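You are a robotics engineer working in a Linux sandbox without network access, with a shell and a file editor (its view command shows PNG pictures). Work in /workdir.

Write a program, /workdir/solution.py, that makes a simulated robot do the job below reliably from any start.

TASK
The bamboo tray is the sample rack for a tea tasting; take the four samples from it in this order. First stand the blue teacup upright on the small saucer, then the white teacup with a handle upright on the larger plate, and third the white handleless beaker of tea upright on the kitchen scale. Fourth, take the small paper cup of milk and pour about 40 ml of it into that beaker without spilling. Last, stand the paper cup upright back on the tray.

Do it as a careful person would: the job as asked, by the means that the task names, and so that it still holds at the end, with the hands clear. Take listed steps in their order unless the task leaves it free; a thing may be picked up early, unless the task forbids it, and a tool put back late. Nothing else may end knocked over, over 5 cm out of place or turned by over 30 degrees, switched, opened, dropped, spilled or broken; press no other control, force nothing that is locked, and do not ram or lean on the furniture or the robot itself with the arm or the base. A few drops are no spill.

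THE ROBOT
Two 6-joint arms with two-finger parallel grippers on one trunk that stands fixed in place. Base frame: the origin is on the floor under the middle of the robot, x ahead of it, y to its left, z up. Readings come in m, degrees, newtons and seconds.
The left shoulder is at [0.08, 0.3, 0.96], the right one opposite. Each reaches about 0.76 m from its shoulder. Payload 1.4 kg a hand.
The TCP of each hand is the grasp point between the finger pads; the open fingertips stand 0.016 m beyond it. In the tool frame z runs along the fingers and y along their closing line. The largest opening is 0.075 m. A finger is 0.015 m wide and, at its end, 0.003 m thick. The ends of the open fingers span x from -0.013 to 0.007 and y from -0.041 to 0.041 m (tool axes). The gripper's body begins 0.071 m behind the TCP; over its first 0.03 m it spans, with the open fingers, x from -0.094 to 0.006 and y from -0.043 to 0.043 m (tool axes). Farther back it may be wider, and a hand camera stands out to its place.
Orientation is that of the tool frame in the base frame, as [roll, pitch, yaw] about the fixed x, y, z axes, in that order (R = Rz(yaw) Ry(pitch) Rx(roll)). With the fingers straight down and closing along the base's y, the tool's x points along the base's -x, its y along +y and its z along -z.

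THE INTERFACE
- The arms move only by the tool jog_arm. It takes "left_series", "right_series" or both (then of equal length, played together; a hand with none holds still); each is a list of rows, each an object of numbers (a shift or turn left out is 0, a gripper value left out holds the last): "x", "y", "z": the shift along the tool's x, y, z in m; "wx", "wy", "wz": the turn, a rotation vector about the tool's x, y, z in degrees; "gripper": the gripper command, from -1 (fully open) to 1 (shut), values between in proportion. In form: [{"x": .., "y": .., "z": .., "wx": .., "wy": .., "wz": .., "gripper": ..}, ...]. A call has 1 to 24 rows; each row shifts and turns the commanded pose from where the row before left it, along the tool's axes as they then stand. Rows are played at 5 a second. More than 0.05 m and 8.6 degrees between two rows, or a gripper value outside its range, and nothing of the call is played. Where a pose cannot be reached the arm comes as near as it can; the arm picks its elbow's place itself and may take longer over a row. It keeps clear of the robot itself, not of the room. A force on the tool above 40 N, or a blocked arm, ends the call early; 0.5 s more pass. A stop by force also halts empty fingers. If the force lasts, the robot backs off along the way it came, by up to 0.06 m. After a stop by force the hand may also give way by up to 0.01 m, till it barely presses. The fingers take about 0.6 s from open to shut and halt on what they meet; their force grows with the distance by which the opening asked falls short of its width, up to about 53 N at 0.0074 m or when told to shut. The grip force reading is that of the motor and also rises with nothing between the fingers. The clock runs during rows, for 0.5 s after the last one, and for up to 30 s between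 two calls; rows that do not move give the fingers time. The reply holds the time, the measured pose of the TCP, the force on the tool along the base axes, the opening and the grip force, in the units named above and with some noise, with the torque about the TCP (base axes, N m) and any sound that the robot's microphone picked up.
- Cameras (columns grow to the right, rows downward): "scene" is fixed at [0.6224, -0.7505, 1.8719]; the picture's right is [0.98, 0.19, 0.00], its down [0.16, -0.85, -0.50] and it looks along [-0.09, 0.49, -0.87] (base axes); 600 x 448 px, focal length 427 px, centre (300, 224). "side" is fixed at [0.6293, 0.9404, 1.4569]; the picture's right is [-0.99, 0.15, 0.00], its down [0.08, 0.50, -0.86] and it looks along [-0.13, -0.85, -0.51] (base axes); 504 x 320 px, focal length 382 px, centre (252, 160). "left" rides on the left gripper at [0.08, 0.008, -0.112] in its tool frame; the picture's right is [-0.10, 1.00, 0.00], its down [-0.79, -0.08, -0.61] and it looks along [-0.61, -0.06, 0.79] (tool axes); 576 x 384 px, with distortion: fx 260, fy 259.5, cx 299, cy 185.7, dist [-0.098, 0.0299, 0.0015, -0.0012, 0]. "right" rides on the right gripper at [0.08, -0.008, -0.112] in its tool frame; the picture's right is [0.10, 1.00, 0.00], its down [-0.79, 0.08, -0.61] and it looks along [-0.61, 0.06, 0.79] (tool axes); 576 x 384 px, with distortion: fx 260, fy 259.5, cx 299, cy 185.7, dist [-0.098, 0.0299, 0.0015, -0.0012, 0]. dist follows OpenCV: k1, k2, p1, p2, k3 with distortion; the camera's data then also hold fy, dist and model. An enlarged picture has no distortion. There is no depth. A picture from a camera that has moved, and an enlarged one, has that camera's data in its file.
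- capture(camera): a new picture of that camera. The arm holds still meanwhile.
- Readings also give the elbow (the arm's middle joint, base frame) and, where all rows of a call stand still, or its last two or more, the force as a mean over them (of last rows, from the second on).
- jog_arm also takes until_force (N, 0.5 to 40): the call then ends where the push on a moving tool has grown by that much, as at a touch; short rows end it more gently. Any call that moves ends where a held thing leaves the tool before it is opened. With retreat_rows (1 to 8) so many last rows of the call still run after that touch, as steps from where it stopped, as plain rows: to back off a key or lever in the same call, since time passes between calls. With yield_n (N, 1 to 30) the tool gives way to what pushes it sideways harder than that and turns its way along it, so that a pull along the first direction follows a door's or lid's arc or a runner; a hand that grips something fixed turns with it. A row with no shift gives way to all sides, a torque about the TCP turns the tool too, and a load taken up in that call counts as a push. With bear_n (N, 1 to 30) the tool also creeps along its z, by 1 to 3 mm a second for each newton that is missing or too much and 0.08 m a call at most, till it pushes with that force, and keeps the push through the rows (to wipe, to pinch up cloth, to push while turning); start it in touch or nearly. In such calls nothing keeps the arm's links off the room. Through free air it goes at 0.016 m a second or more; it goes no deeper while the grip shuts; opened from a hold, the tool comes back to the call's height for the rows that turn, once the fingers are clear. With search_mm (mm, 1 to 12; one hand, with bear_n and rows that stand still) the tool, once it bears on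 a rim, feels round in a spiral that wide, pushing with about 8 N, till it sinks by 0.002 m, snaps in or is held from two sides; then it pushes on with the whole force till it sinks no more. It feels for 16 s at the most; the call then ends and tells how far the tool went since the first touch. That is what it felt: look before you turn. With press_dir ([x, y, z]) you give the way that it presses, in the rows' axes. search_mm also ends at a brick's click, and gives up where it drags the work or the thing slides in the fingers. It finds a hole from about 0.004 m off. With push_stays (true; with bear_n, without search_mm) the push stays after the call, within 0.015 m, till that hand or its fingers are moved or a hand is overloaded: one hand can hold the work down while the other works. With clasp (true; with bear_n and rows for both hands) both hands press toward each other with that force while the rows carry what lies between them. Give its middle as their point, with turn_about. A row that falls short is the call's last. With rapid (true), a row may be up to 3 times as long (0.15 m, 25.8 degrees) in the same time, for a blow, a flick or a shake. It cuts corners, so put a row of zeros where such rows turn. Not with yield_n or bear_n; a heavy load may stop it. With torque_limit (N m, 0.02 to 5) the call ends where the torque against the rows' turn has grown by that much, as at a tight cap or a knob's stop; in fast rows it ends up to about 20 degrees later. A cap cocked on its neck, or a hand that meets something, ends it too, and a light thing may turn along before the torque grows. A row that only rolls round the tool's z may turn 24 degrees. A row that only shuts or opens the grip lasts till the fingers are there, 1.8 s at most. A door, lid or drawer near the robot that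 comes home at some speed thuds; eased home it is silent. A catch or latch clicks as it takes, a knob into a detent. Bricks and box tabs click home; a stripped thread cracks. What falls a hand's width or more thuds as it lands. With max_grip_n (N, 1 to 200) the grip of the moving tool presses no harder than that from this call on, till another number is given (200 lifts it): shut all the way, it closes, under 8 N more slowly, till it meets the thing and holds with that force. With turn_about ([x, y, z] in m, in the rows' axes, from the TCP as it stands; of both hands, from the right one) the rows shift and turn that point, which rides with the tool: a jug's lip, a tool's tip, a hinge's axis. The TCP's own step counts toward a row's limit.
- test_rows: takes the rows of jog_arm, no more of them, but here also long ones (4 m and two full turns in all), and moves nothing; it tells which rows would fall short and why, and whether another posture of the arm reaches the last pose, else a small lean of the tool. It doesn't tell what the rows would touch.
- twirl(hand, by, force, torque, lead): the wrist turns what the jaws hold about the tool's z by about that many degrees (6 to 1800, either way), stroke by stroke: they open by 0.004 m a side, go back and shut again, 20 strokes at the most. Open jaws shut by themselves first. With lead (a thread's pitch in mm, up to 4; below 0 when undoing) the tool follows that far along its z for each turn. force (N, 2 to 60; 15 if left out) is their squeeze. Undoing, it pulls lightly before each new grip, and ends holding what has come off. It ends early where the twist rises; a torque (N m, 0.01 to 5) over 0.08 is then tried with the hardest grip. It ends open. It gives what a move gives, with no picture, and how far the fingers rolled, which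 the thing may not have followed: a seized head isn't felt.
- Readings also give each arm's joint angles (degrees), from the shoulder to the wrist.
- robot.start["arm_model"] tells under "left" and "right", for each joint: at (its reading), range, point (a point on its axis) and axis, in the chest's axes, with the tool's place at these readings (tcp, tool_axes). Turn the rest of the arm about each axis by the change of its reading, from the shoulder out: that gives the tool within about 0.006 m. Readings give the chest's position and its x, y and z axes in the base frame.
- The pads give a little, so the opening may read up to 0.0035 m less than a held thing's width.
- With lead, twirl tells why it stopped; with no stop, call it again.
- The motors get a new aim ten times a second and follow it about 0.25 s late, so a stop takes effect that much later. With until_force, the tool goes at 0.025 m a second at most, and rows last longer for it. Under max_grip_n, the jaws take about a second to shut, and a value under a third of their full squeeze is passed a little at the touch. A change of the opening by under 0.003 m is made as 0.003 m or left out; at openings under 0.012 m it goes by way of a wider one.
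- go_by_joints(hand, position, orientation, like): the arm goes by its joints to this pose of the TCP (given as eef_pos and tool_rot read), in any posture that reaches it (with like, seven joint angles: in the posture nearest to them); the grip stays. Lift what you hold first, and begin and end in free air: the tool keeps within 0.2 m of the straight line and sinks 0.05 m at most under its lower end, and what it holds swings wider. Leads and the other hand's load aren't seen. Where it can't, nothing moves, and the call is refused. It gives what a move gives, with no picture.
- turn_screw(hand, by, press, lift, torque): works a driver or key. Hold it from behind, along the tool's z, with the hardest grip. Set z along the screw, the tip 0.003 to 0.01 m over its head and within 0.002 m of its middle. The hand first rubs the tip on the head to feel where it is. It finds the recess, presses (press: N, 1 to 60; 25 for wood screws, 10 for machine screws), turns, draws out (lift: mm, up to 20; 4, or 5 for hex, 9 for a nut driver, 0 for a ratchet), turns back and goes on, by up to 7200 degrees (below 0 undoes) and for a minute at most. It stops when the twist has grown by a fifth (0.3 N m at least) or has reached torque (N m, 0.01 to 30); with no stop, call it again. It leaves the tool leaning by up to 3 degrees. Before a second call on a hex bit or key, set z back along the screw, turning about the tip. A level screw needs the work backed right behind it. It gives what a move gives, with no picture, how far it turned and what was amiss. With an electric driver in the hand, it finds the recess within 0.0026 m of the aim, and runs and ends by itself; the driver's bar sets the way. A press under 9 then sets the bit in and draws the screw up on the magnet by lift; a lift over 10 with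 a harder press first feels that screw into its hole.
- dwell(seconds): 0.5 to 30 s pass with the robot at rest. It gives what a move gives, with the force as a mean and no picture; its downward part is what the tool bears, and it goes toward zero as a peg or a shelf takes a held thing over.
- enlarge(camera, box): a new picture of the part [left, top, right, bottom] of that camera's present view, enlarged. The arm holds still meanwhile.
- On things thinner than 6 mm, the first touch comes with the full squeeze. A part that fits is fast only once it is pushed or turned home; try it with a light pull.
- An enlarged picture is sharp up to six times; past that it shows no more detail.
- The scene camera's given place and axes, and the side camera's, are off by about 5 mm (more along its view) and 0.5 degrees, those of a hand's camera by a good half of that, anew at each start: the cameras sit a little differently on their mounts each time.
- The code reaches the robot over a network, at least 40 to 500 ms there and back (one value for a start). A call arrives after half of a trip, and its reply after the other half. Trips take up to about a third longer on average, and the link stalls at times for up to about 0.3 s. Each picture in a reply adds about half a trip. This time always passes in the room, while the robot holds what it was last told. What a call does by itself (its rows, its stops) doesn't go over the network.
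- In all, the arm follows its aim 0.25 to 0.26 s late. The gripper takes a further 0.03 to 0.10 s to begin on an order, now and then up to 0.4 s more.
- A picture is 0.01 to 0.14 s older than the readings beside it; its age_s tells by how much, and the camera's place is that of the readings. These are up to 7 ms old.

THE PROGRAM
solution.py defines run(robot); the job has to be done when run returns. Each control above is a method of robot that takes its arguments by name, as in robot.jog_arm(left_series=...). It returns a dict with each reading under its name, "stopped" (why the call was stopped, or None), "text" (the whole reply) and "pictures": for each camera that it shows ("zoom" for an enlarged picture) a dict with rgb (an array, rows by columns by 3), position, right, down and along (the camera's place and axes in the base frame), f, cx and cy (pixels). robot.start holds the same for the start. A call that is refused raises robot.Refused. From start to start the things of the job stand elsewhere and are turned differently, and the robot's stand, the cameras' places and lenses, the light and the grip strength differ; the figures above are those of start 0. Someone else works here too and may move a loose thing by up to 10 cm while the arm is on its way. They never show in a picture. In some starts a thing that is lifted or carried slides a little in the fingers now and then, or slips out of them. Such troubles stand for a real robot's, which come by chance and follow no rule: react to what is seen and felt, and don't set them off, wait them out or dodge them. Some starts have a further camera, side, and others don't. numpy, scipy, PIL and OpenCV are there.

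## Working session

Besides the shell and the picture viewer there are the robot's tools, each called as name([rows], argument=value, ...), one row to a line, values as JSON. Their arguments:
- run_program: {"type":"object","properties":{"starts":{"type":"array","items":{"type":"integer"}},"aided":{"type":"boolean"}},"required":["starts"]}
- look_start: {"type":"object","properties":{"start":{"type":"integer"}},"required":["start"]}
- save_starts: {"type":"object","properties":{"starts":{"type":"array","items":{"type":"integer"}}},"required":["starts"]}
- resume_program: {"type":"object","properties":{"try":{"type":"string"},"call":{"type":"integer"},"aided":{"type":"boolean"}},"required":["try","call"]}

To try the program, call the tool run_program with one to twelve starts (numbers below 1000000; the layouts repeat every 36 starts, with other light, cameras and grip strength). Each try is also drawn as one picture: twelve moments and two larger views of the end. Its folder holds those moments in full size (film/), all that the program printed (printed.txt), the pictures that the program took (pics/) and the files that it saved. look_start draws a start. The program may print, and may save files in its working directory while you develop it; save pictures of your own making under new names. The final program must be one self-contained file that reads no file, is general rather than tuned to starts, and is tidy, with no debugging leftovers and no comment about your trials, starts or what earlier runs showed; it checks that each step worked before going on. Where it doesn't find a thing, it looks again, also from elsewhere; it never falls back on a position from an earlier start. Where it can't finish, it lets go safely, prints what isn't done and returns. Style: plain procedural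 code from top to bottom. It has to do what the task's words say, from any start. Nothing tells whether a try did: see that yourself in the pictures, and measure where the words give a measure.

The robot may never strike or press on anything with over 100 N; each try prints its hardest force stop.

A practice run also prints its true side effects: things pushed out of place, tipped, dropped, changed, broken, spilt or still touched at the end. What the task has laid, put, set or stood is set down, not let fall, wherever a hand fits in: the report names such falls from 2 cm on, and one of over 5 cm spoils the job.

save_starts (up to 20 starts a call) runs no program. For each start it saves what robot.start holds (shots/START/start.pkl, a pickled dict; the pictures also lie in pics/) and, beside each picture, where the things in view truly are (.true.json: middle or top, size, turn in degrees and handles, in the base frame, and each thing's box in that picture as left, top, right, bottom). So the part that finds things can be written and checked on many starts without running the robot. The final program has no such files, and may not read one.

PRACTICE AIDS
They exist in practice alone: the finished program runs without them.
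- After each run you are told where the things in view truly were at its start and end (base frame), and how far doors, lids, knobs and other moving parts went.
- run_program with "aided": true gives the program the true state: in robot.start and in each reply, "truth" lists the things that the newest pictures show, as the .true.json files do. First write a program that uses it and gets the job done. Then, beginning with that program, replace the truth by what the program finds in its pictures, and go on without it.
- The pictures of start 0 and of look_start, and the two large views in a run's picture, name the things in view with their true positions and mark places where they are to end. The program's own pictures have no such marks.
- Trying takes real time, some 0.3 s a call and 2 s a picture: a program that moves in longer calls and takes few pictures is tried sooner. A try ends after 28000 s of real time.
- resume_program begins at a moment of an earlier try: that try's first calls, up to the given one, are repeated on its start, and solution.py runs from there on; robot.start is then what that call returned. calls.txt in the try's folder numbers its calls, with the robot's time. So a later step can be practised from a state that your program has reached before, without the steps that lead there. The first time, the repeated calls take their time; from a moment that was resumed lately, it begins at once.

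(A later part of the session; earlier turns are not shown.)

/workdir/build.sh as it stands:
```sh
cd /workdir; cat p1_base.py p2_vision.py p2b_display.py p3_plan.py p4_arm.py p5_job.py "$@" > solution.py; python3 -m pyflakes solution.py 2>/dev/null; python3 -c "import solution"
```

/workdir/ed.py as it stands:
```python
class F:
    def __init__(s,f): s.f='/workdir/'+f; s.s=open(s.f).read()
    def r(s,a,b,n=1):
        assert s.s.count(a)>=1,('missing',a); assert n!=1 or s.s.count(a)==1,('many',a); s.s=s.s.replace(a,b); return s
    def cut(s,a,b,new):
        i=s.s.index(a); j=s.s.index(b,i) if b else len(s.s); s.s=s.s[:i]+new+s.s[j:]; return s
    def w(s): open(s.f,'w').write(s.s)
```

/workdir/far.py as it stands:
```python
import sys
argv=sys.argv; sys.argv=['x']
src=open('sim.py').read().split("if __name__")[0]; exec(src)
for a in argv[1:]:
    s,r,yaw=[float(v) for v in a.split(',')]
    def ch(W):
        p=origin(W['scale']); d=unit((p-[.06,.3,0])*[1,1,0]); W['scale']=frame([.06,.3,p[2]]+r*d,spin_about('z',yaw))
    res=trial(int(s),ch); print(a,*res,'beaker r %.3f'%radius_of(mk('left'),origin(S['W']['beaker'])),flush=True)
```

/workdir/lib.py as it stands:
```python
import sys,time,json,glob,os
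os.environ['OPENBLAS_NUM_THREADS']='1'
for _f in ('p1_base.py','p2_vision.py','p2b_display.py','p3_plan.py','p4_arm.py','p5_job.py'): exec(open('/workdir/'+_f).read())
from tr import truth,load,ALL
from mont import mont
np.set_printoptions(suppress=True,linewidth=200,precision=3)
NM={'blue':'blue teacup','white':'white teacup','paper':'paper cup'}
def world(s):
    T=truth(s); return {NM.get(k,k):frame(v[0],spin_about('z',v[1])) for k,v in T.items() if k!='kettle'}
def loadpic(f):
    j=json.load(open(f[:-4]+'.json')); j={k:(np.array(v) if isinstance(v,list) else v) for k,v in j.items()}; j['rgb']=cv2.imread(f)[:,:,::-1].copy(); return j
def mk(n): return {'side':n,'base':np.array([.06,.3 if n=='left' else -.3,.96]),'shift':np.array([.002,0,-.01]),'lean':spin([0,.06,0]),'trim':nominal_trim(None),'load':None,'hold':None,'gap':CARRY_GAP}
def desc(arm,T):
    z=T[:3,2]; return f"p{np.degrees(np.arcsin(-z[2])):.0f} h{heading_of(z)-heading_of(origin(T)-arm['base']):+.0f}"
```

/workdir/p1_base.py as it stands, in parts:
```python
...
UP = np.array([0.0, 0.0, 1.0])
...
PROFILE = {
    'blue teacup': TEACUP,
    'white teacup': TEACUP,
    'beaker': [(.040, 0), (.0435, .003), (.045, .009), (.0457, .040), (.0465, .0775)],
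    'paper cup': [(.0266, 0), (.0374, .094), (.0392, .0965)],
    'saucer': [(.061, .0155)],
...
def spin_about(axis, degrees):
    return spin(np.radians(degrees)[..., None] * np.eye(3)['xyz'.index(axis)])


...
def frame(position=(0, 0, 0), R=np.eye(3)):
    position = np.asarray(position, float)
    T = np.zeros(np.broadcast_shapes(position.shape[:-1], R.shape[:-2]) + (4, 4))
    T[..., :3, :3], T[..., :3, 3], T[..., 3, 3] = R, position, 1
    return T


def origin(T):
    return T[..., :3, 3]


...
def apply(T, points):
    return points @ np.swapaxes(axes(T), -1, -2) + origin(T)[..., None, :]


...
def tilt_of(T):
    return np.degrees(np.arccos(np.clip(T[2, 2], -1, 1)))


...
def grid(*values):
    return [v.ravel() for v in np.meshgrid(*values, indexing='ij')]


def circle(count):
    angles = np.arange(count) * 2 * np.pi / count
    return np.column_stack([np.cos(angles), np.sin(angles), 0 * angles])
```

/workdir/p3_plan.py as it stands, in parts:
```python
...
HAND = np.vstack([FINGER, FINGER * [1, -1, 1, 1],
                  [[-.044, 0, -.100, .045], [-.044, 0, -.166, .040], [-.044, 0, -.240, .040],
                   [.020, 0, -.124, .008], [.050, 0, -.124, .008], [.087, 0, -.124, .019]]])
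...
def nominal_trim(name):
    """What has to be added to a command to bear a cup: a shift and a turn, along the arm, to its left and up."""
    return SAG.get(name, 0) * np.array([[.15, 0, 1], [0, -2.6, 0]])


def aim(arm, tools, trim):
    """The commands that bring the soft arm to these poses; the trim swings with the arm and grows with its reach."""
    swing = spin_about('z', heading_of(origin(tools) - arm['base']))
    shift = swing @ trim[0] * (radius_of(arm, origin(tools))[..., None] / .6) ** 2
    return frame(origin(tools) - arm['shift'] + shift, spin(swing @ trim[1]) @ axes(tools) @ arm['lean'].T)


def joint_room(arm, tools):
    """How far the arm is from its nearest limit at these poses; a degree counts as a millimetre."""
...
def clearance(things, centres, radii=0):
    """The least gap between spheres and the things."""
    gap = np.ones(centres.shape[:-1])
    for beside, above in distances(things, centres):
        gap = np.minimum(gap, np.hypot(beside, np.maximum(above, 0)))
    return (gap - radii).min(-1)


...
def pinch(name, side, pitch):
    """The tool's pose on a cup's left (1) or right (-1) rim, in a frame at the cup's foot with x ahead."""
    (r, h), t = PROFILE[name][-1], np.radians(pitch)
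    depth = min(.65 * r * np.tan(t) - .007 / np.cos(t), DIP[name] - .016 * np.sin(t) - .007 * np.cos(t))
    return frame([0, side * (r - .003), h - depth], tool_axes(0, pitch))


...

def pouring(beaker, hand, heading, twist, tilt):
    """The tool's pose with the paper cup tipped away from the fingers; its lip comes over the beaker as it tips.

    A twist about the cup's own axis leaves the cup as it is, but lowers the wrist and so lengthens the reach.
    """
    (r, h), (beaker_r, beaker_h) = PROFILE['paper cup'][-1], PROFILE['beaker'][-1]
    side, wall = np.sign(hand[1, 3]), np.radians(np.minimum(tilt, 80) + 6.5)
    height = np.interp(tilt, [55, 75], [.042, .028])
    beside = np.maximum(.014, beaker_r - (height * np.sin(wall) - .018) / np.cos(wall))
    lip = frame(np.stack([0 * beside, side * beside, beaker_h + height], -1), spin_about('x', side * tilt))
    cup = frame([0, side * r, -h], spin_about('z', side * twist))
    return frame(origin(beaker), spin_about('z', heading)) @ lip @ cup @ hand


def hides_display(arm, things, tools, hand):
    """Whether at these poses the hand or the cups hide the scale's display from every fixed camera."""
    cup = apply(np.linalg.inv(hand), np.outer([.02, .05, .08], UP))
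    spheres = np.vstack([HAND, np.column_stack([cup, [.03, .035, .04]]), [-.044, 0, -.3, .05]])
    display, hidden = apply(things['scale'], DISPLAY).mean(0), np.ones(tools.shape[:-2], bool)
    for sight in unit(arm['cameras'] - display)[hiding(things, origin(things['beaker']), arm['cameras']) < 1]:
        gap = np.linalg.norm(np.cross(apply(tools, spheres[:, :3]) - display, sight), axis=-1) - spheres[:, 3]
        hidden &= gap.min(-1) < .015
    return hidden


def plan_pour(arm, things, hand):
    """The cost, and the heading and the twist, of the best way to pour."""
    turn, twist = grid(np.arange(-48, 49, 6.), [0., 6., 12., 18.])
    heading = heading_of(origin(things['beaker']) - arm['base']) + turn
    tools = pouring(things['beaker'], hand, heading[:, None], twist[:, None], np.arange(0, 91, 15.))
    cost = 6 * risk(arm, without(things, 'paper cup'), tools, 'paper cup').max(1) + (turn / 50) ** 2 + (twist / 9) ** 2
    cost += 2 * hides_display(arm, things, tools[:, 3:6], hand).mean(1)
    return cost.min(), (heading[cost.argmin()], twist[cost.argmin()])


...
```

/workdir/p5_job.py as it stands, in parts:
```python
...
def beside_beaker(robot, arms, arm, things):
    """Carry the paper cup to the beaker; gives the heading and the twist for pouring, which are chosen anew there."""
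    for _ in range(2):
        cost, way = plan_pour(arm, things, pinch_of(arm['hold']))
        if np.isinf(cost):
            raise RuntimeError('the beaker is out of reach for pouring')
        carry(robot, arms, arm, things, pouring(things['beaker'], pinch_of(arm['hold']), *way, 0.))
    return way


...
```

```bash
cd /workdir && cat > far2.py <<'EOF'
from lib import *
arm=mk('left'); arm['shift']=np.array([0,0,0.]); arm['lean']=np.eye(3)
for r in (.64,.66,.68,.70):
    b=frame([.06+r,.3,.928])
    for p in (31,35,40):
        hand=pinch('paper cup',-1,p); o=[]
        for tw in (0,12,18,24,30,36):
            turn=np.arange(-48,49,6.)
            tools=pouring(b,hand,turn[:,None],np.full((len(turn),1),tw*1.),np.arange(0,91,15.))
            room=joint_room(arm,aim(arm,tools,nominal_trim('paper cup')))
            gap=clearance({'beaker':b},apply(tools,HAND[:,:3]),HAND[:,3])
            i=room.min(1).argmax(); o.append(f"tw{tw}: {room[i].min()*1e3:4.0f} @{room[i].argmin()*15:2d} h{turn[i]:+3.0f} g{gap[i].min()*1e3:2.0f}")
        print(r,p,' | '.join(o))
EOF
python3 far2.py
```

```text
0.64 31 tw0:    7 @30 h -6 g55 | tw12:   18 @15 h -6 g46 | tw18:   16 @90 h -6 g39 | tw24:   14 @90 h -6 g33 | tw30:   12 @90 h -6 g26 | tw36:    5 @90 h -6 g19
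0.64 35 tw0:   -8 @30 h -6 g55 | tw12:    3 @15 h -6 g45 | tw18:    5 @30 h-12 g39 | tw24:    5 @15 h-12 g33 | tw30:    1 @15 h-12 g27 | tw36:   -5 @ 0 h-12 g21
0.64 40 tw0:  -27 @30 h -6 g55 | tw12:  -17 @15 h -6 g46 | tw18:  -16 @30 h-12 g40 | tw24:  -15 @30 h-12 g34 | tw30:  -18 @15 h-12 g28 | tw36:  -24 @15 h-12 g23
0.66 31 tw0:  -11 @30 h -6 g55 | tw12:    0 @15 h -6 g46 | tw18:    3 @30 h-12 g39 | tw24:    3 @15 h-12 g33 | tw30:   -1 @15 h-12 g26 | tw36:   -9 @ 0 h-12 g19
0.66 35 tw0:  -26 @30 h -6 g55 | tw12:  -15 @15 h -6 g45 | tw18:  -13 @30 h-12 g39 | tw24:  -13 @15 h-12 g33 | tw30:  -16 @15 h-12 g27 | tw36:  -23 @ 0 h-12 g21
0.66 40 tw0:  -45 @30 h -6 g55 | tw12:  -35 @15 h -6 g46 | tw18:  -33 @ 0 h -6 g40 | tw24:  -33 @30 h-12 g34 | tw30:  -36 @15 h-12 g28 | tw36:  -42 @15 h-12 g23
0.68 31 tw0:  -29 @30 h -6 g55 | tw12:  -18 @15 h -6 g46 | tw18:  -15 @30 h-12 g39 | tw24:  -15 @15 h-12 g33 | tw30:  -19 @15 h-12 g26 | tw36:  -28 @ 0 h-12 g19
0.68 35 tw0:  -44 @30 h -6 g55 | tw12:  -33 @15 h -6 g45 | tw18:  -31 @30 h-12 g39 | tw24:  -31 @15 h-12 g33 | tw30:  -35 @15 h-12 g27 | tw36:  -41 @ 0 h-12 g21
0.68 40 tw0:  -63 @30 h -6 g55 | tw12:  -53 @15 h -6 g46 | tw18:  -51 @ 0 h -6 g40 | tw24:  -51 @30 h-12 g34 | tw30:  -54 @15 h-12 g28 | tw36:  -60 @15 h-12 g23
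0.7 31 tw0:  -47 @30 h -6 g55 | tw12:  -36 @15 h -6 g46 | tw18:  -33 @30 h-12 g39 | tw24:  -34 @15 h-12 g33 | tw30:  -38 @15 h-12 g26 | tw36:  -46 @ 0 h-12 g19
0.7 35 tw0:  -62 @30 h -6 g55 | tw12:  -51 @15 h -6 g45 | tw18:  -49 @30 h-12 g39 | tw24:  -49 @15 h-12 g33 | tw30:  -53 @15 h-12 g27 | tw36:  -59 @15 h-12 g21
0.7 40 tw0:  -81 @30 h -6 g55 | tw12:  -71 @15 h -6 g46 | tw18:  -69 @ 0 h -6 g40 | tw24:  -69 @30 h-12 g34 | tw30:  -72 @15 h-12 g28 | tw36:  -78 @15 h-12 g23
```

```bash
cd /workdir && cat > e4.py <<'EOF'
from ed import F
f=F('p3_plan.py')
f.cut('def pouring(','def hides_display(','''def pouring(beaker, hand, heading, lean, tilt):
    """The tool's pose with the paper cup tipped away from the fingers; its lip comes over the beaker as it tips.

    The first part of the tilt may be a lean back, which lowers the wrist and lets the cup go farther out.
    """
    (r, h), (beaker_r, beaker_h) = PROFILE['paper cup'][-1], PROFILE['beaker'][-1]
    side, leant = np.sign(hand[1, 3]), np.minimum(lean, tilt)
    roll = np.degrees(np.arccos(np.cos(np.radians(tilt)) / np.cos(np.radians(leant))))
    wall, height = np.radians(np.minimum(roll, 80) + 6.5), np.interp(roll, [55, 75], [.042, .028])
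    beside = np.maximum(.014, beaker_r - (height * np.sin(wall) - .018) / np.cos(wall))
    lip = np.stack([.0004 * leant - .005 * (lean - leant), side * beside, beaker_h + height], -1)
    cup = frame(lip, spin_about('x', side * roll) @ spin_about('y', -leant)) @ frame([0, side * r, -h])
    return frame(origin(beaker), spin_about('z', heading)) @ cup @ hand


''')
f.r("The cost, and the heading and the twist, of","The cost, and the heading and the lean, of")
f.r("turn, twist = grid(np.arange(-48, 49, 6.), [0., 6., 12., 18.])","turn, lean = grid(np.arange(-48, 49, 6.), np.arange(0, 25, 4.))")
f.r("twist[:, None]","lean[:, None]").r("(twist / 9) ** 2","(lean / 12) ** 2").r("twist[cost.argmin()]","lean[cost.argmin()]").w()
F('p5_job.py').r("the heading and the twist for","the heading and the lean for").w()
EOF
python3 e4.py; cat > far2.py <<'EOF'
from lib import *
arm=mk('left'); arm['shift']=np.array([0,0,0.]); arm['lean']=np.eye(3)
r0,h0=PROFILE['paper cup'][-1]
rim=circle(180)*r0+h0*UP
dense=np.vstack([circle(60)*np.interp(h,[0,.094,.0965],[.0266,.0374,.0392])+h*UP for h in np.linspace(0,.0965,30)])
for r in (.64,.68,.72):
    b=frame([.06+r,.3,.928])
    for p in (31,36,42):
        hand=pinch('paper cup',-1,p); o=[]
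        for tw in (0,8,16,24):
            turn=np.arange(-48,49,6.); tl=np.arange(0,91,5.)
            tools=pouring(b,hand,turn[:,None],np.full((len(turn),1),tw*1.),tl)
            room=joint_room(arm,aim(arm,tools,nominal_trim('paper cup')))
            gap=clearance({'beaker':b},apply(tools,HAND[:,:3]),HAND[:,3]); cups=tools@np.linalg.inv(hand)
            cg=clearance({'beaker':b},apply(cups,dense)); low=(apply(tools,HAND[:,:3])[...,2]-HAND[:,3]).min(-1)
            i=room.min(1).argmax(); P=apply(cups[i,13],rim); lip=P[P[:,2].argmin()]-origin(b)
            o.append(f"L{tw}: {room[i].min()*1e3:3.0f}@{room[i].argmin()*5:2d} h{turn[i]:+3.0f} g{gap[i].min()*1e3:2.0f} c{cg[i].min()*1e3:2.0f} z{low[i].min()*1e3:.0f} lip{(lip[:2]*1e3).round().astype(int)} t{tilt_of(cups[i,13]):.0f}")
        print(r,p,' | '.join(o))
EOF
python3 far2.py; (python3 far.py 1,.684,-90 1,.684,124 1,.71,0 1,.75,90 > s_a.txt 2>&1 & python3 far.py 1,.66,-90 1,.72,-90 13,.654,109 0,.6,0 > s_b.txt 2>&1; wait); cat s_a.txt s_b.txt | cut -c1-400
```

```text
0.64 31 L0:   7@30 h -6 g55 c20 z1011 lip[ -1 -14] t65 | L8:  24@90 h -6 g55 c20 z998 lip[ -1 -14] t65 | L16:  25@90 h +6 g55 c20 z972 lip[  3 -15] t65 | L24:  25@90 h+12 g55 c20 z960 lip[  6 -17] t65
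0.64 36 L0: -12@30 h -6 g55 c20 z1021 lip[ -1 -14] t65 | L8:  15@35 h -6 g55 c20 z1008 lip[ -1 -14] t65 | L16:  25@90 h +0 g55 c20 z982 lip[  1 -16] t65 | L24:  25@90 h +6 g55 c20 z970 lip[  4 -17] t65
0.64 42 L0: -36@30 h -6 g55 c20 z1021 lip[ -1 -14] t65 | L8:  -7@30 h -6 g55 c20 z1021 lip[ -1 -14] t65 | L16:  18@50 h -6 g55 c20 z997 lip[  0 -16] t65 | L24:  25@90 h +0 g55 c20 z984 lip[  2 -17] t65
0.68 31 L0: -29@35 h -6 g55 c20 z1011 lip[ -1 -14] t65 | L8:  -5@50 h -6 g55 c20 z998 lip[ -1 -14] t65 | L16:  15@55 h -6 g55 c20 z972 lip[  0 -16] t65 | L24:  25@90 h +0 g55 c20 z960 lip[  2 -17] t65
0.68 36 L0: -47@30 h -6 g55 c20 z1021 lip[ -1 -14] t65 | L8: -21@50 h -6 g55 c20 z1008 lip[ -1 -14] t65 | L16:   1@55 h -6 g55 c20 z982 lip[  0 -16] t65 | L24:  19@55 h -6 g55 c20 z970 lip[  0 -17] t65
0.68 42 L0: -71@30 h -6 g55 c20 z1021 lip[ -1 -14] t65 | L8: -43@35 h -6 g55 c20 z1021 lip[ -1 -14] t65 | L16: -18@50 h -6 g55 c20 z997 lip[  0 -16] t65 | L24:   2@55 h -6 g55 c20 z984 lip[  0 -17] t65
0.72 31 L0: -65@35 h -6 g55 c20 z1011 lip[ -1 -14] t65 | L8: -42@50 h -6 g55 c20 z998 lip[ -1 -14] t65 | L16: -22@55 h -6 g55 c20 z972 lip[  0 -16] t65 | L24:  -7@60 h -6 g55 c20 z960 lip[  0 -17] t65
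0.72 36 L0: -83@30 h -6 g55 c20 z1021 lip[ -1 -14] t65 | L8: -58@50 h -6 g55 c20 z1008 lip[ -1 -14] t65 | L16: -36@55 h -6 g55 c20 z982 lip[  0 -16] t65 | L24: -19@55 h -6 g55 c20 z970 lip[  0 -17] t65
0.72 42 L0: -107@30 h -6 g55 c20 z1021 lip[ -1 -14] t65 | L8: -79@35 h -6 g55 c20 z1021 lip[ -1 -14] t65 | L16: -55@50 h -6 g55 c20 z997 lip[  0 -16] t65 | L24: -35@55 h -6 g55 c20 z984 lip[  0 -17] t65
1,.684,-90  r45 r32 l30 l30 [tw12 s-1 hid0] room 9 gap 8 cgap 20 x 430 z 951 calls 187 13s [] beaker r 0.673
1,.684,124  r45 r32 l34 l32 [tw4 s-1 hid0] room 19 gap 8 cgap 19 x 430 z 937 calls 186 14s [] beaker r 0.639
1,.71,0  r45 r32 l28 LOOK h0.0 d0.39 e30 l30 [tw16 s-1 hid3] l30 [tw16 s-1 hid3] room 15 gap 8 cgap 20 x 430 z 938 calls 273 14s [] beaker r 0.685
1,.75,90  r45 r32 l24 l28 [tw20 s-1 hid0] room 12 gap 8 cgap 21 x 430 z 938 calls 191 10s [] beaker r 0.703
1,.66,-90  r45 r32 l32 l34 [tw8 s-1 hid0] room 19 gap 8 cgap 19 x 430 z 951 calls 185 15s [] beaker r 0.649
1,.72,-90  r45 r32 l24 l28 [tw24 s-1 hid0] room 6 gap 8 cgap 21 x 430 z 953 calls 191 14s [] beaker r 0.709
13,.654,109  r45 r33 l36 l36 [tw0 s-1 hid0] room 11 gap 21 cgap 19 x 463 z 937 calls 192 14s [] beaker r 0.607
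0,.6,0  r45 r39 l36 l38 [tw0 s-1 hid0] room 20 gap 21 cgap 19 x 439 z 939 calls 198 14s [] beaker r 0.601
```

```bash
cd /workdir && sed -i 's/np.arange(0, 25, 4.))/np.arange(0, 29, 4.))/' p3_plan.py && cat > o_lean.py <<'EOF'
# leave the beaker far out, and force a large lean in some starts
POURING_REACH=1
_pp=plan_pour
def plan_pour(arm,things,hand):
    cost,(heading,lean)=_pp(arm,things,hand)
    k=int(abs(arm['cameras'][0][0])*1e4)%3
    return cost,(heading,max(lean,[0,20.,28.][k]))
EOF
sh build.sh dbg.py o_lean.py
```

```text
(no output)
```

run_program(starts=[217,253,289,325,49,85,47,83,225,52], aided=true)

```text
start 217: the program ran to its end; ended at 997 s after 706 calls; force stops 0; side effects: none; picture: runs/028_start217/film.png
truly, at the start (base frame, m): teacup middle [0.5, -0.022, 0.947], turned -90.0 degrees; saucer middle [0.431, -0.273, 0.918], turned 178.0 degrees; teacup middle [0.65, -0.022, 0.947], turned -90.0 degrees; side plate middle [0.725, -0.29, 0.92], turned -145.0 degrees; china beaker middle [0.65, 0.16, 0.955], turned 90.0 degrees; kitchen scale middle [0.731, 0.434, 0.919], turned 124.0 degrees; small paper cup middle [0.5, 0.16, 0.965], turned 90.0 degrees; bamboo tray middle [0.58, 0.07, 0.918], turned 90.0 degrees; left crockery cupboard door middle [0.427, 0.354, 0.51], turned to 0.0 degrees (shut 0.0, open 108.0); right crockery cupboard door middle [0.427, -0.094, 0.51], turned to 0.0 degrees (shut 0.0, open 108.0)
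truly, at the end (base frame, m): teacup middle [0.436, -0.286, 0.945], turned -73.0 degrees; saucer middle [0.43, -0.273, 0.918], turned 178.0 degrees; teacup middle [0.715, -0.305, 0.947], turned -84.0 degrees; side plate middle [0.725, -0.29, 0.92], turned -145.0 degrees; china beaker middle [0.688, 0.42, 0.967], turned 147.0 degrees; kitchen scale middle [0.731, 0.434, 0.919], turned 124.0 degrees; small paper cup middle [0.577, 0.059, 0.965], turned 85.0 degrees; bamboo tray middle [0.58, 0.07, 0.918], turned 90.0 degrees; kettle switch middle [0.601, -0.717, 0.948], turned to 0.0 degrees (shut 0.0, open 14.0)
truly, parts that move: left crockery cupboard door turns from 0 (shut) to 108 (open) degrees: 0 at the start, 0 to 0 on the way, 0 at the end; right crockery cupboard door turns from 0 (shut) to 108 (open) degrees: 0 at the start, 0 to 0 on the way, 0 at the end; kettle lid turns from 0 (shut) to 82 (open) degrees: -0 at the start, -0 to -0 on the way, -0 at the end; kitchen scale tare button slides from 0 (shut) to 2 (open) mm: -0 at the start, -0 to -0 on the way, -0 at the end; kettle switch turns from 0 (shut) to 14 (open) degrees: 0 at the start, 0 to 0 on the way, 0 at the end
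[38]   TRUTH MOVED blue teacup [ 7  3 -5]
rejected white teacup 28
Interrupted: the white teacup has slid in the fingers.
[178] PUT BACK
rejected white teacup 45
Interrupted: the left arm can't reach so far.
[345] PUT BACK
Interrupted: the beaker has slid in the fingers.
[378] PUT BACK
rejected beaker 69
[440]   !! jog_arm stopped in row 3 (left hand): the held thing left the tool; the comman None
Interrupted: the left arm stopped short: stopped in row 3 (left hand): the held thing left the tool; the commanded pose is now the measured one.
The scale gained 42 g of milk.
[706] END real 1669 blue [ 2 -1  4] t0 white[-11  -2   6] t0 beake[-43 -14  18] t0 paper[ -3 -11   6] t0

start 253: the program ran to its end; ended at 484 s after 452 calls; force stops 0; side effects: none; picture: runs/028_start253/film.png
truly, at the start (base frame, m): teacup middle [0.5, -0.022, 0.947], turned -90.0 degrees; saucer middle [0.431, -0.273, 0.918], turned 178.0 degrees; teacup middle [0.65, -0.022, 0.947], turned -90.0 degrees; side plate middle [0.725, -0.29, 0.92], turned -145.0 degrees; china beaker middle [0.65, 0.16, 0.955], turned 90.0 degrees; kitchen scale middle [0.731, 0.434, 0.919], turned 124.0 degrees; small paper cup middle [0.5, 0.16, 0.965], turned 90.0 degrees; bamboo tray middle [0.58, 0.07, 0.918], turned 90.0 degrees; left crockery cupboard door middle [0.427, 0.354, 0.51], turned to 0.0 degrees (shut 0.0, open 108.0); right crockery cupboard door middle [0.427, -0.094, 0.51], turned to 0.0 degrees (shut 0.0, open 108.0)
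truly, at the end (base frame, m): teacup middle [0.432, -0.285, 0.945], turned -103.0 degrees; saucer middle [0.431, -0.273, 0.918], turned 178.0 degrees; teacup middle [0.71, -0.297, 0.947], turned -113.0 degrees; side plate middle [0.725, -0.29, 0.92], turned -145.0 degrees; china beaker middle [0.707, 0.427, 0.967], turned 130.0 degrees; kitchen scale middle [0.731, 0.434, 0.919], turned 124.0 degrees; small paper cup middle [0.585, 0.07, 0.965], turned 80.0 degrees; bamboo tray middle [0.58, 0.07, 0.918], turned 90.0 degrees
truly, parts that move: left crockery cupboard door turns from 0 (shut) to 108 (open) degrees: 0 at the start, 0 to 0 on the way, 0 at the end; right crockery cupboard door turns from 0 (shut) to 108 (open) degrees: 0 at the start, 0 to 0 on the way, 0 at the end; kettle lid turns from 0 (shut) to 82 (open) degrees: -0 at the start, -0 to -0 on the way, -0 at the end; kitchen scale tare button slides from 0 (shut) to 2 (open) mm: -0 at the start, -0 to -0 on the way, -0 at the end
rejected beaker 42
rejected beaker 44
The scale gained 41 g of milk.
[452] END real 998 blue [4 1 4] t0 white[-10   5   6] t0 beake[-24  -7  18] t0 paper[5 0 6] t0

start 289: the program ran to its end; ended at 478 s after 445 calls; force stops 0; side effects: none; picture: runs/028_start289/film.png
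truly, at the start (base frame, m): teacup middle [0.5, -0.022, 0.947], turned -90.0 degrees; saucer middle [0.431, -0.273, 0.918], turned 178.0 degrees; teacup middle [0.65, -0.022, 0.947], turned -90.0 degrees; side plate middle [0.725, -0.29, 0.92], turned -145.0 degrees; china beaker middle [0.65, 0.16, 0.955], turned 90.0 degrees; kitchen scale middle [0.731, 0.434, 0.919], turned 124.0 degrees; small paper cup middle [0.5, 0.16, 0.965], turned 90.0 degrees; bamboo tray middle [0.58, 0.07, 0.918], turned 90.0 degrees; left crockery cupboard door middle [0.427, 0.354, 0.51], turned to 0.0 degrees (shut 0.0, open 108.0); right crockery cupboard door middle [0.427, -0.094, 0.51], turned to 0.0 degrees (shut 0.0, open 108.0)
truly, at the end (base frame, m): teacup middle [0.43, -0.286, 0.945], turned -97.0 degrees; saucer middle [0.431, -0.273, 0.918], turned 178.0 degrees; teacup middle [0.712, -0.297, 0.947], turned -113.0 degrees; side plate middle [0.725, -0.29, 0.92], turned -145.0 degrees; china beaker middle [0.69, 0.415, 0.967], turned 128.0 degrees; kitchen scale middle [0.731, 0.434, 0.919], turned 124.0 degrees; small paper cup middle [0.583, 0.073, 0.965], turned 87.0 degrees; bamboo tray middle [0.58, 0.07, 0.918], turned 90.0 degrees
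truly, parts that move: left crockery cupboard door turns from 0 (shut) to 108 (open) degrees: 0 at the start, 0 to 0 on the way, 0 at the end; right crockery cupboard door turns from 0 (shut) to 108 (open) degrees: 0 at the start, 0 to 0 on the way, 0 at the end; kettle lid turns from 0 (shut) to 82 (open) degrees: -0 at the start, -0 to -0 on the way, -0 at the end; kitchen scale tare button slides from 0 (shut) to 2 (open) mm: -0 at the start, -0 to -0 on the way, -0 at the end
[39]   TRUTH MOVED blue teacup [ 9  3 -4]
The scale gained 43 g of milk.
[445] END real 991 blue [1 0 4] t0 white[-8  5  6] t0 beake[-41 -19  18] t0 paper[3 3 6] t0

start 325: the program ran to its end; ended at 470 s after 420 calls; force stops 0; side effects: none; picture: runs/028_start325/film.png
truly, at the start (base frame, m): teacup middle [0.5, -0.022, 0.947], turned -90.0 degrees; saucer middle [0.431, -0.273, 0.918], turned 178.0 degrees; teacup middle [0.65, -0.022, 0.947], turned -90.0 degrees; side plate middle [0.725, -0.29, 0.92], turned -145.0 degrees; china beaker middle [0.65, 0.16, 0.955], turned 90.0 degrees; kitchen scale middle [0.731, 0.434, 0.919], turned 124.0 degrees; small paper cup middle [0.5, 0.16, 0.965], turned 90.0 degrees; bamboo tray middle [0.58, 0.07, 0.918], turned 90.0 degrees; left crockery cupboard door middle [0.427, 0.354, 0.51], turned to 0.0 degrees (shut 0.0, open 108.0); right crockery cupboard door middle [0.427, -0.094, 0.51], turned to 0.0 degrees (shut 0.0, open 108.0)
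truly, at the end (base frame, m): teacup middle [0.431, -0.285, 0.945], turned -102.0 degrees; saucer middle [0.431, -0.273, 0.918], turned 178.0 degrees; teacup middle [0.715, -0.302, 0.947], turned -106.0 degrees; side plate middle [0.725, -0.29, 0.92], turned -145.0 degrees; china beaker middle [0.701, 0.422, 0.967], turned 124.0 degrees; kitchen scale middle [0.731, 0.434, 0.919], turned 124.0 degrees; small paper cup middle [0.586, 0.067, 0.965], turned 85.0 degrees; bamboo tray middle [0.58, 0.07, 0.918], turned 90.0 degrees; kettle switch middle [0.601, -0.717, 0.948], turned to 0.0 degrees (shut 0.0, open 14.0)
truly, parts that move: left crockery cupboard door turns from 0 (shut) to 108 (open) degrees: 0 at the start, 0 to 0 on the way, 0 at the end; right crockery cupboard door turns from 0 (shut) to 108 (open) degrees: 0 at the start, 0 to 0 on the way, 0 at the end; kettle switch turns from 0 (shut) to 14 (open) degrees: 0 at the start, 0 to 0 on the way, 0 at the end; kettle lid turns from 0 (shut) to 82 (open) degrees: -0 at the start, -0 to -0 on the way, -0 at the end; top supply unit drawer slides from 0 (shut) to 475 (open) mm: 0 at the start, 0 to 0 on the way, 0 at the end; kitchen scale tare button slides from 0 (shut) to 2 (open) mm: -0 at the start, -0 to -0 on the way, -0 at the end
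lost ['saucer'] 12
lost ['saucer'] 13
lost ['saucer'] 27
rejected beaker 40
rejected beaker 41
lost ['saucer'] 42
lost ['saucer'] 59
The scale gained 41 g of milk.
[420] END real 936 blue [3 1 4] t0 white[-6  0  6] t0 beake[-30 -12  18] t0 paper[ 6 -3  6] t0

start 49: the program ran to its end; ended at 644 s after 471 calls; force stops 0; side effects: none; picture: runs/028_start49/film.png
truly, at the start (base frame, m): teacup middle [0.5, -0.122, 0.947], turned -90.0 degrees; saucer middle [0.476, -0.452, 0.918], turned -37.0 degrees; teacup middle [0.65, -0.122, 0.947], turned -90.0 degrees; side plate middle [0.721, -0.38, 0.92], turned 30.0 degrees; china beaker middle [0.65, 0.06, 0.955], turned 90.0 degrees; kitchen scale middle [0.711, 0.367, 0.919], turned 109.0 degrees; small paper cup middle [0.5, 0.06, 0.965], turned 90.0 degrees; bamboo tray middle [0.58, -0.03, 0.918], turned 90.0 degrees; left crockery cupboard door middle [0.427, 0.254, 0.51], turned to 0.0 degrees (shut 0.0, open 108.0); right crockery cupboard door middle [0.427, -0.194, 0.51], turned to 0.0 degrees (shut 0.0, open 108.0)
truly, at the end (base frame, m): teacup middle [0.467, -0.471, 0.945], turned -117.0 degrees; saucer middle [0.476, -0.452, 0.918], turned -37.0 degrees; teacup middle [0.709, -0.399, 0.947], turned -105.0 degrees; side plate middle [0.721, -0.38, 0.92], turned 30.0 degrees; china beaker middle [0.699, 0.362, 0.967], turned 127.0 degrees; kitchen scale middle [0.711, 0.367, 0.919], turned 109.0 degrees; small paper cup middle [0.579, -0.038, 0.965], turned -67.0 degrees; bamboo tray middle [0.58, -0.03, 0.918], turned 90.0 degrees
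truly, parts that move: left crockery cupboard door turns from 0 (shut) to 108 (open) degrees: 0 at the start, 0 to 0 on the way, 0 at the end; right crockery cupboard door turns from 0 (shut) to 108 (open) degrees: 0 at the start, 0 to 0 on the way, 0 at the end; kettle lid turns from 0 (shut) to 82 (open) degrees: -0 at the start, -0 to -0 on the way, -0 at the end; kettle switch turns from 0 (shut) to 14 (open) degrees: 0 at the start, 0 to 0 on the way, 0 at the end; kitchen scale tare button slides from 0 (shut) to 2 (open) mm: -0 at the start, -0 to -0 on the way, -0 at the end
rejected beaker 35
rejected beaker 36
rejected beaker 37
rejected beaker 38
[284]   !! jog_arm stopped in row 3 (left hand): the held thing left the tool; the comman None
Interrupted: the left arm stopped short: stopped in row 3 (left hand): the held thing left the tool; the commanded pose is now the measured one.
The scale gained 42 g of milk.
[471] END real 1317 blue [-3 -7  4] t0 white[-9 -6  6] t0 beake[-12  -5  18] t0 paper[-1 -8  6] t0

start 85: the program ran to its end; ended at 562 s after 432 calls; force stops 0; side effects: none; picture: runs/028_start85/film.png
truly, at the start (base frame, m): teacup middle [0.5, -0.122, 0.947], turned -90.0 degrees; saucer middle [0.476, -0.452, 0.918], turned -37.0 degrees; teacup middle [0.65, -0.122, 0.947], turned -90.0 degrees; side plate middle [0.721, -0.38, 0.92], turned 30.0 degrees; china beaker middle [0.65, 0.06, 0.955], turned 90.0 degrees; kitchen scale middle [0.711, 0.367, 0.919], turned 109.0 degrees; small paper cup middle [0.5, 0.06, 0.965], turned 90.0 degrees; bamboo tray middle [0.58, -0.03, 0.918], turned 90.0 degrees; left crockery cupboard door middle [0.427, 0.254, 0.51], turned to 0.0 degrees (shut 0.0, open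 108.0); right crockery cupboard door middle [0.427, -0.194, 0.51], turned to 0.0 degrees (shut 0.0, open 108.0)
truly, at the end (base frame, m): teacup middle [0.472, -0.463, 0.945], turned -117.0 degrees; saucer middle [0.476, -0.452, 0.918], turned -37.0 degrees; teacup middle [0.714, -0.398, 0.947], turned -90.0 degrees; side plate middle [0.721, -0.38, 0.92], turned 30.0 degrees; china beaker middle [0.67, 0.378, 0.967], turned 119.0 degrees; kitchen scale middle [0.711, 0.367, 0.919], turned 109.0 degrees; small paper cup middle [0.558, -0.014, 0.965], turned 88.0 degrees; bamboo tray middle [0.58, -0.03, 0.918], turned 90.0 degrees
truly, parts that move: left crockery cupboard door turns from 0 (shut) to 108 (open) degrees: 0 at the start, 0 to 0 on the way, 0 at the end; right crockery cupboard door turns from 0 (shut) to 108 (open) degrees: 0 at the start, 0 to 0 on the way, 0 at the end; top supply unit drawer slides from 0 (shut) to 475 (open) mm: 0 at the start, 0 to 0 on the way, 0 at the end; kettle switch turns from 0 (shut) to 14 (open) degrees: 0 at the start, 0 to 0 on the way, 0 at the end; kettle lid turns from 0 (shut) to 82 (open) degrees: -0 at the start, -0 to -0 on the way, -0 at the end; kitchen scale tare button slides from 0 (shut) to 2 (open) mm: -0 at the start, -0 to -0 on the way, -0 at the end
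[39]   TRUTH MOVED blue teacup [ 8  2 -4]
rejected beaker 45
The scale gained 43 g of milk.
[432] END real 991 blue [2 1 4] t0 white[-7 -5  6] t0 beake[-41  11  18] t0 paper[-22  16   6] t0

start 47: the program ran to its end; ended at 510 s after 468 calls; force stops 0; side effects: none; picture: runs/028_start47/film.png
truly, at the start (base frame, m): teacup middle [0.5, -0.122, 0.947], turned -90.0 degrees; saucer middle [0.491, -0.316, 0.918], turned 5.0 degrees; teacup middle [0.65, -0.122, 0.947], turned -90.0 degrees; side plate middle [0.74, -0.381, 0.92], turned 132.0 degrees; china beaker middle [0.65, 0.06, 0.955], turned 90.0 degrees; kitchen scale middle [0.703, 0.318, 0.919], turned 113.0 degrees; small paper cup middle [0.5, 0.06, 0.965], turned 90.0 degrees; bamboo tray middle [0.58, -0.03, 0.918], turned 90.0 degrees; left crockery cupboard door middle [0.427, 0.254, 0.51], turned to 0.0 degrees (shut 0.0, open 108.0); right crockery cupboard door middle [0.427, -0.194, 0.51], turned to 0.0 degrees (shut 0.0, open 108.0)
truly, at the end (base frame, m): teacup middle [0.489, -0.328, 0.945], turned -98.0 degrees; saucer middle [0.491, -0.316, 0.918], turned 5.0 degrees; teacup middle [0.729, -0.39, 0.947], turned -91.0 degrees; side plate middle [0.74, -0.381, 0.92], turned 132.0 degrees; china beaker middle [0.685, 0.302, 0.967], turned 108.0 degrees; kitchen scale middle [0.703, 0.318, 0.919], turned 113.0 degrees; small paper cup middle [0.573, -0.031, 0.965], turned 74.0 degrees; bamboo tray middle [0.58, -0.03, 0.918], turned 90.0 degrees
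truly, parts that move: left crockery cupboard door turns from 0 (shut) to 108 (open) degrees: 0 at the start, 0 to 0 on the way, 0 at the end; right crockery cupboard door turns from 0 (shut) to 108 (open) degrees: 0 at the start, 0 to 0 on the way, 0 at the end; kettle lid turns from 0 (shut) to 82 (open) degrees: -0 at the start, -0 to -0 on the way, -0 at the end; kitchen scale tare button slides from 0 (shut) to 2 (open) mm: -0 at the start, -0 to -0 on the way, -0 at the end
Interrupted: the paper cup has slid in the fingers.
[274] PUT BACK
The scale gained 37 g of milk.
[468] END real 1048 blue [0 1 4] t0 white[-11   4   6] t0 beake[-18 -16  18] t0 paper[-7 -1  6] t0

start 83: the program ran to its end; ended at 532 s after 419 calls; force stops 0; side effects: none; picture: runs/028_start83/film.png
truly, at the start (base frame, m): teacup middle [0.5, -0.122, 0.947], turned -90.0 degrees; saucer middle [0.491, -0.316, 0.918], turned 5.0 degrees; teacup middle [0.65, -0.122, 0.947], turned -90.0 degrees; side plate middle [0.74, -0.381, 0.92], turned 132.0 degrees; china beaker middle [0.65, 0.06, 0.955], turned 90.0 degrees; kitchen scale middle [0.703, 0.318, 0.919], turned 113.0 degrees; small paper cup middle [0.5, 0.06, 0.965], turned 90.0 degrees; bamboo tray middle [0.58, -0.03, 0.918], turned 90.0 degrees; left crockery cupboard door middle [0.427, 0.254, 0.51], turned to 0.0 degrees (shut 0.0, open 108.0); right crockery cupboard door middle [0.427, -0.194, 0.51], turned to 0.0 degrees (shut 0.0, open 108.0)
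truly, at the end (base frame, m): teacup middle [0.489, -0.328, 0.945], turned -101.0 degrees; saucer middle [0.491, -0.316, 0.918], turned 5.0 degrees; teacup middle [0.73, -0.386, 0.947], turned -85.0 degrees; side plate middle [0.74, -0.381, 0.92], turned 132.0 degrees; china beaker middle [0.672, 0.314, 0.967], turned 109.0 degrees; kitchen scale middle [0.703, 0.318, 0.919], turned 113.0 degrees; small paper cup middle [0.55, -0.002, 0.965], turned 85.0 degrees; bamboo tray middle [0.58, -0.03, 0.918], turned 90.0 degrees
truly, parts that move: left crockery cupboard door turns from 0 (shut) to 108 (open) degrees: 0 at the start, 0 to 0 on the way, 0 at the end; right crockery cupboard door turns from 0 (shut) to 108 (open) degrees: 0 at the start, 0 to 0 on the way, 0 at the end; kettle lid turns from 0 (shut) to 82 (open) degrees: -0 at the start, -0 to -0 on the way, -0 at the end; kitchen scale tare button slides from 0 (shut) to 2 (open) mm: -0 at the start, -0 to -0 on the way, -0 at the end
[102]   TRUTH MOVED white teacup [ 2  0 -8]
rejected white teacup 18
The scale gained 37 g of milk.
[419] END real 1044 blue [0 1 4] t0 white[-11   8   6] t0 beake[-31  -4  18] t0 paper[-30  28   6] t0

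start 225: the program ran to its end; ended at 514 s after 467 calls; force stops 0; side effects: none; picture: runs/028_start225/film.png
truly, at the start (base frame, m): teacup middle [0.5, 0.028, 0.947], turned -90.0 degrees; saucer middle [0.474, -0.248, 0.918], turned -75.0 degrees; teacup middle [0.65, 0.028, 0.947], turned -90.0 degrees; side plate middle [0.696, -0.232, 0.92], turned -105.0 degrees; china beaker middle [0.65, 0.21, 0.955], turned 90.0 degrees; kitchen scale middle [0.499, 0.449, 0.919], turned 14.0 degrees; small paper cup middle [0.5, 0.21, 0.965], turned 90.0 degrees; bamboo tray middle [0.58, 0.12, 0.918], turned 90.0 degrees; kitchen scale tare button middle [0.574, 0.38, 0.929], slid to -0.0 (shut 0.0, open 0.002); left crockery cupboard door middle [0.427, 0.404, 0.51], turned to 0.0 degrees (shut 0.0, open 108.0); top supply unit drawer middle [0.625, -0.58, 0.779], slid to 0.0 (shut 0.0, open 0.475)
truly, at the end (base frame, m): teacup middle [0.472, -0.26, 0.945], turned -98.0 degrees; saucer middle [0.474, -0.248, 0.918], turned -75.0 degrees; teacup middle [0.694, -0.239, 0.947], turned -123.0 degrees; side plate middle [0.696, -0.232, 0.92], turned -105.0 degrees; china beaker middle [0.509, 0.472, 0.967], turned 127.0 degrees; kitchen scale middle [0.499, 0.449, 0.919], turned 14.0 degrees; small paper cup middle [0.578, 0.117, 0.965], turned 81.0 degrees; bamboo tray middle [0.58, 0.12, 0.918], turned 90.0 degrees; kitchen scale tare button middle [0.574, 0.38, 0.929], slid to -0.0 (shut 0.0, open 0.002); kettle switch middle [0.601, -0.667, 0.948], turned to 0.0 degrees (shut 0.0, open 14.0)
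truly, parts that move: kitchen scale tare button slides from 0 (shut) to 2 (open) mm: -0 at the start, -0 to -0 on the way, -0 at the end; left crockery cupboard door turns from 0 (shut) to 108 (open) degrees: 0 at the start, 0 to 0 on the way, 0 at the end; top supply unit drawer slides from 0 (shut) to 475 (open) mm: 0 at the start, 0 to 0 on the way, 0 at the end; kettle switch turns from 0 (shut) to 14 (open) degrees: 0 at the start, 0 to 0 on the way, 0 at the end; kettle lid turns from 0 (shut) to 82 (open) degrees: -0 at the start, -0 to -0 on the way, -0 at the end
[36]   TRUTH MOVED blue teacup [10  4 -3]
The scale gained 40 g of milk.
[467] END real 1105 blue [0 1 4] t0 white[5 4 6] t0 beake[10 23 18] t0 paper[-2 -3  6] t0

start 52: the program ran to its end; ended at 446 s after 407 calls; force stops 0; side effects: none; picture: runs/028_start52/film.png
truly, at the start (base frame, m): teacup middle [0.45, -0.022, 0.947], turned -90.0 degrees; saucer middle [0.423, -0.191, 0.918], turned 89.0 degrees; teacup middle [0.6, -0.022, 0.947], turned -90.0 degrees; side plate middle [0.666, -0.356, 0.92], turned 78.0 degrees; china beaker middle [0.6, 0.16, 0.955], turned 90.0 degrees; kitchen scale middle [0.651, 0.403, 0.919], turned -116.0 degrees; small paper cup middle [0.45, 0.16, 0.965], turned 90.0 degrees; bamboo tray middle [0.53, 0.07, 0.918], turned 90.0 degrees; kitchen scale tare button middle [0.55, 0.392, 0.929], slid to -0.0 (shut 0.0, open 0.002)
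truly, at the end (base frame, m): teacup middle [0.424, -0.205, 0.945], turned -90.0 degrees; saucer middle [0.423, -0.191, 0.918], turned 89.0 degrees; teacup middle [0.668, -0.376, 0.947], turned -122.0 degrees; side plate middle [0.666, -0.356, 0.92], turned 78.0 degrees; china beaker middle [0.68, 0.38, 0.967], turned 127.0 degrees; kitchen scale middle [0.651, 0.403, 0.919], turned -116.0 degrees; small paper cup middle [0.536, 0.055, 0.965], turned 85.0 degrees; bamboo tray middle [0.53, 0.07, 0.918], turned 90.0 degrees; kitchen scale tare button middle [0.55, 0.392, 0.929], slid to -0.0 (shut 0.0, open 0.002); kettle switch middle [0.551, -0.717, 0.948], turned to 0.0 degrees (shut 0.0, open 14.0); kettle lid middle [0.649, -0.665, 1.125], turned to -0.0 degrees (shut 0.0, open 82.0); kettle middle [0.648, -0.693, 1.024], turned -90.0 degrees; kettle base middle [0.648, -0.662, 0.921], turned -90.0 degrees
truly, parts that move: kitchen scale tare button slides from 0 (shut) to 2 (open) mm: -0 at the start, -0 to -0 on the way, -0 at the end; kettle lid turns from 0 (shut) to 82 (open) degrees: -0 at the start, -0 to -0 on the way, -0 at the end; kettle switch turns from 0 (shut) to 14 (open) degrees: 0 at the start, 0 to 0 on the way, 0 at the end
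[41]   TRUTH MOVED blue teacup [ 8  5 -4]
rejected white teacup 23
rejected white teacup 24
The scale gained 45 g of milk.
[407] END real 900 blue [ 1 -1  4] t0 white[ 9 -9  6] t0 beake[ 29 -23  18] t0 paper[  6 -15   6] t0
```

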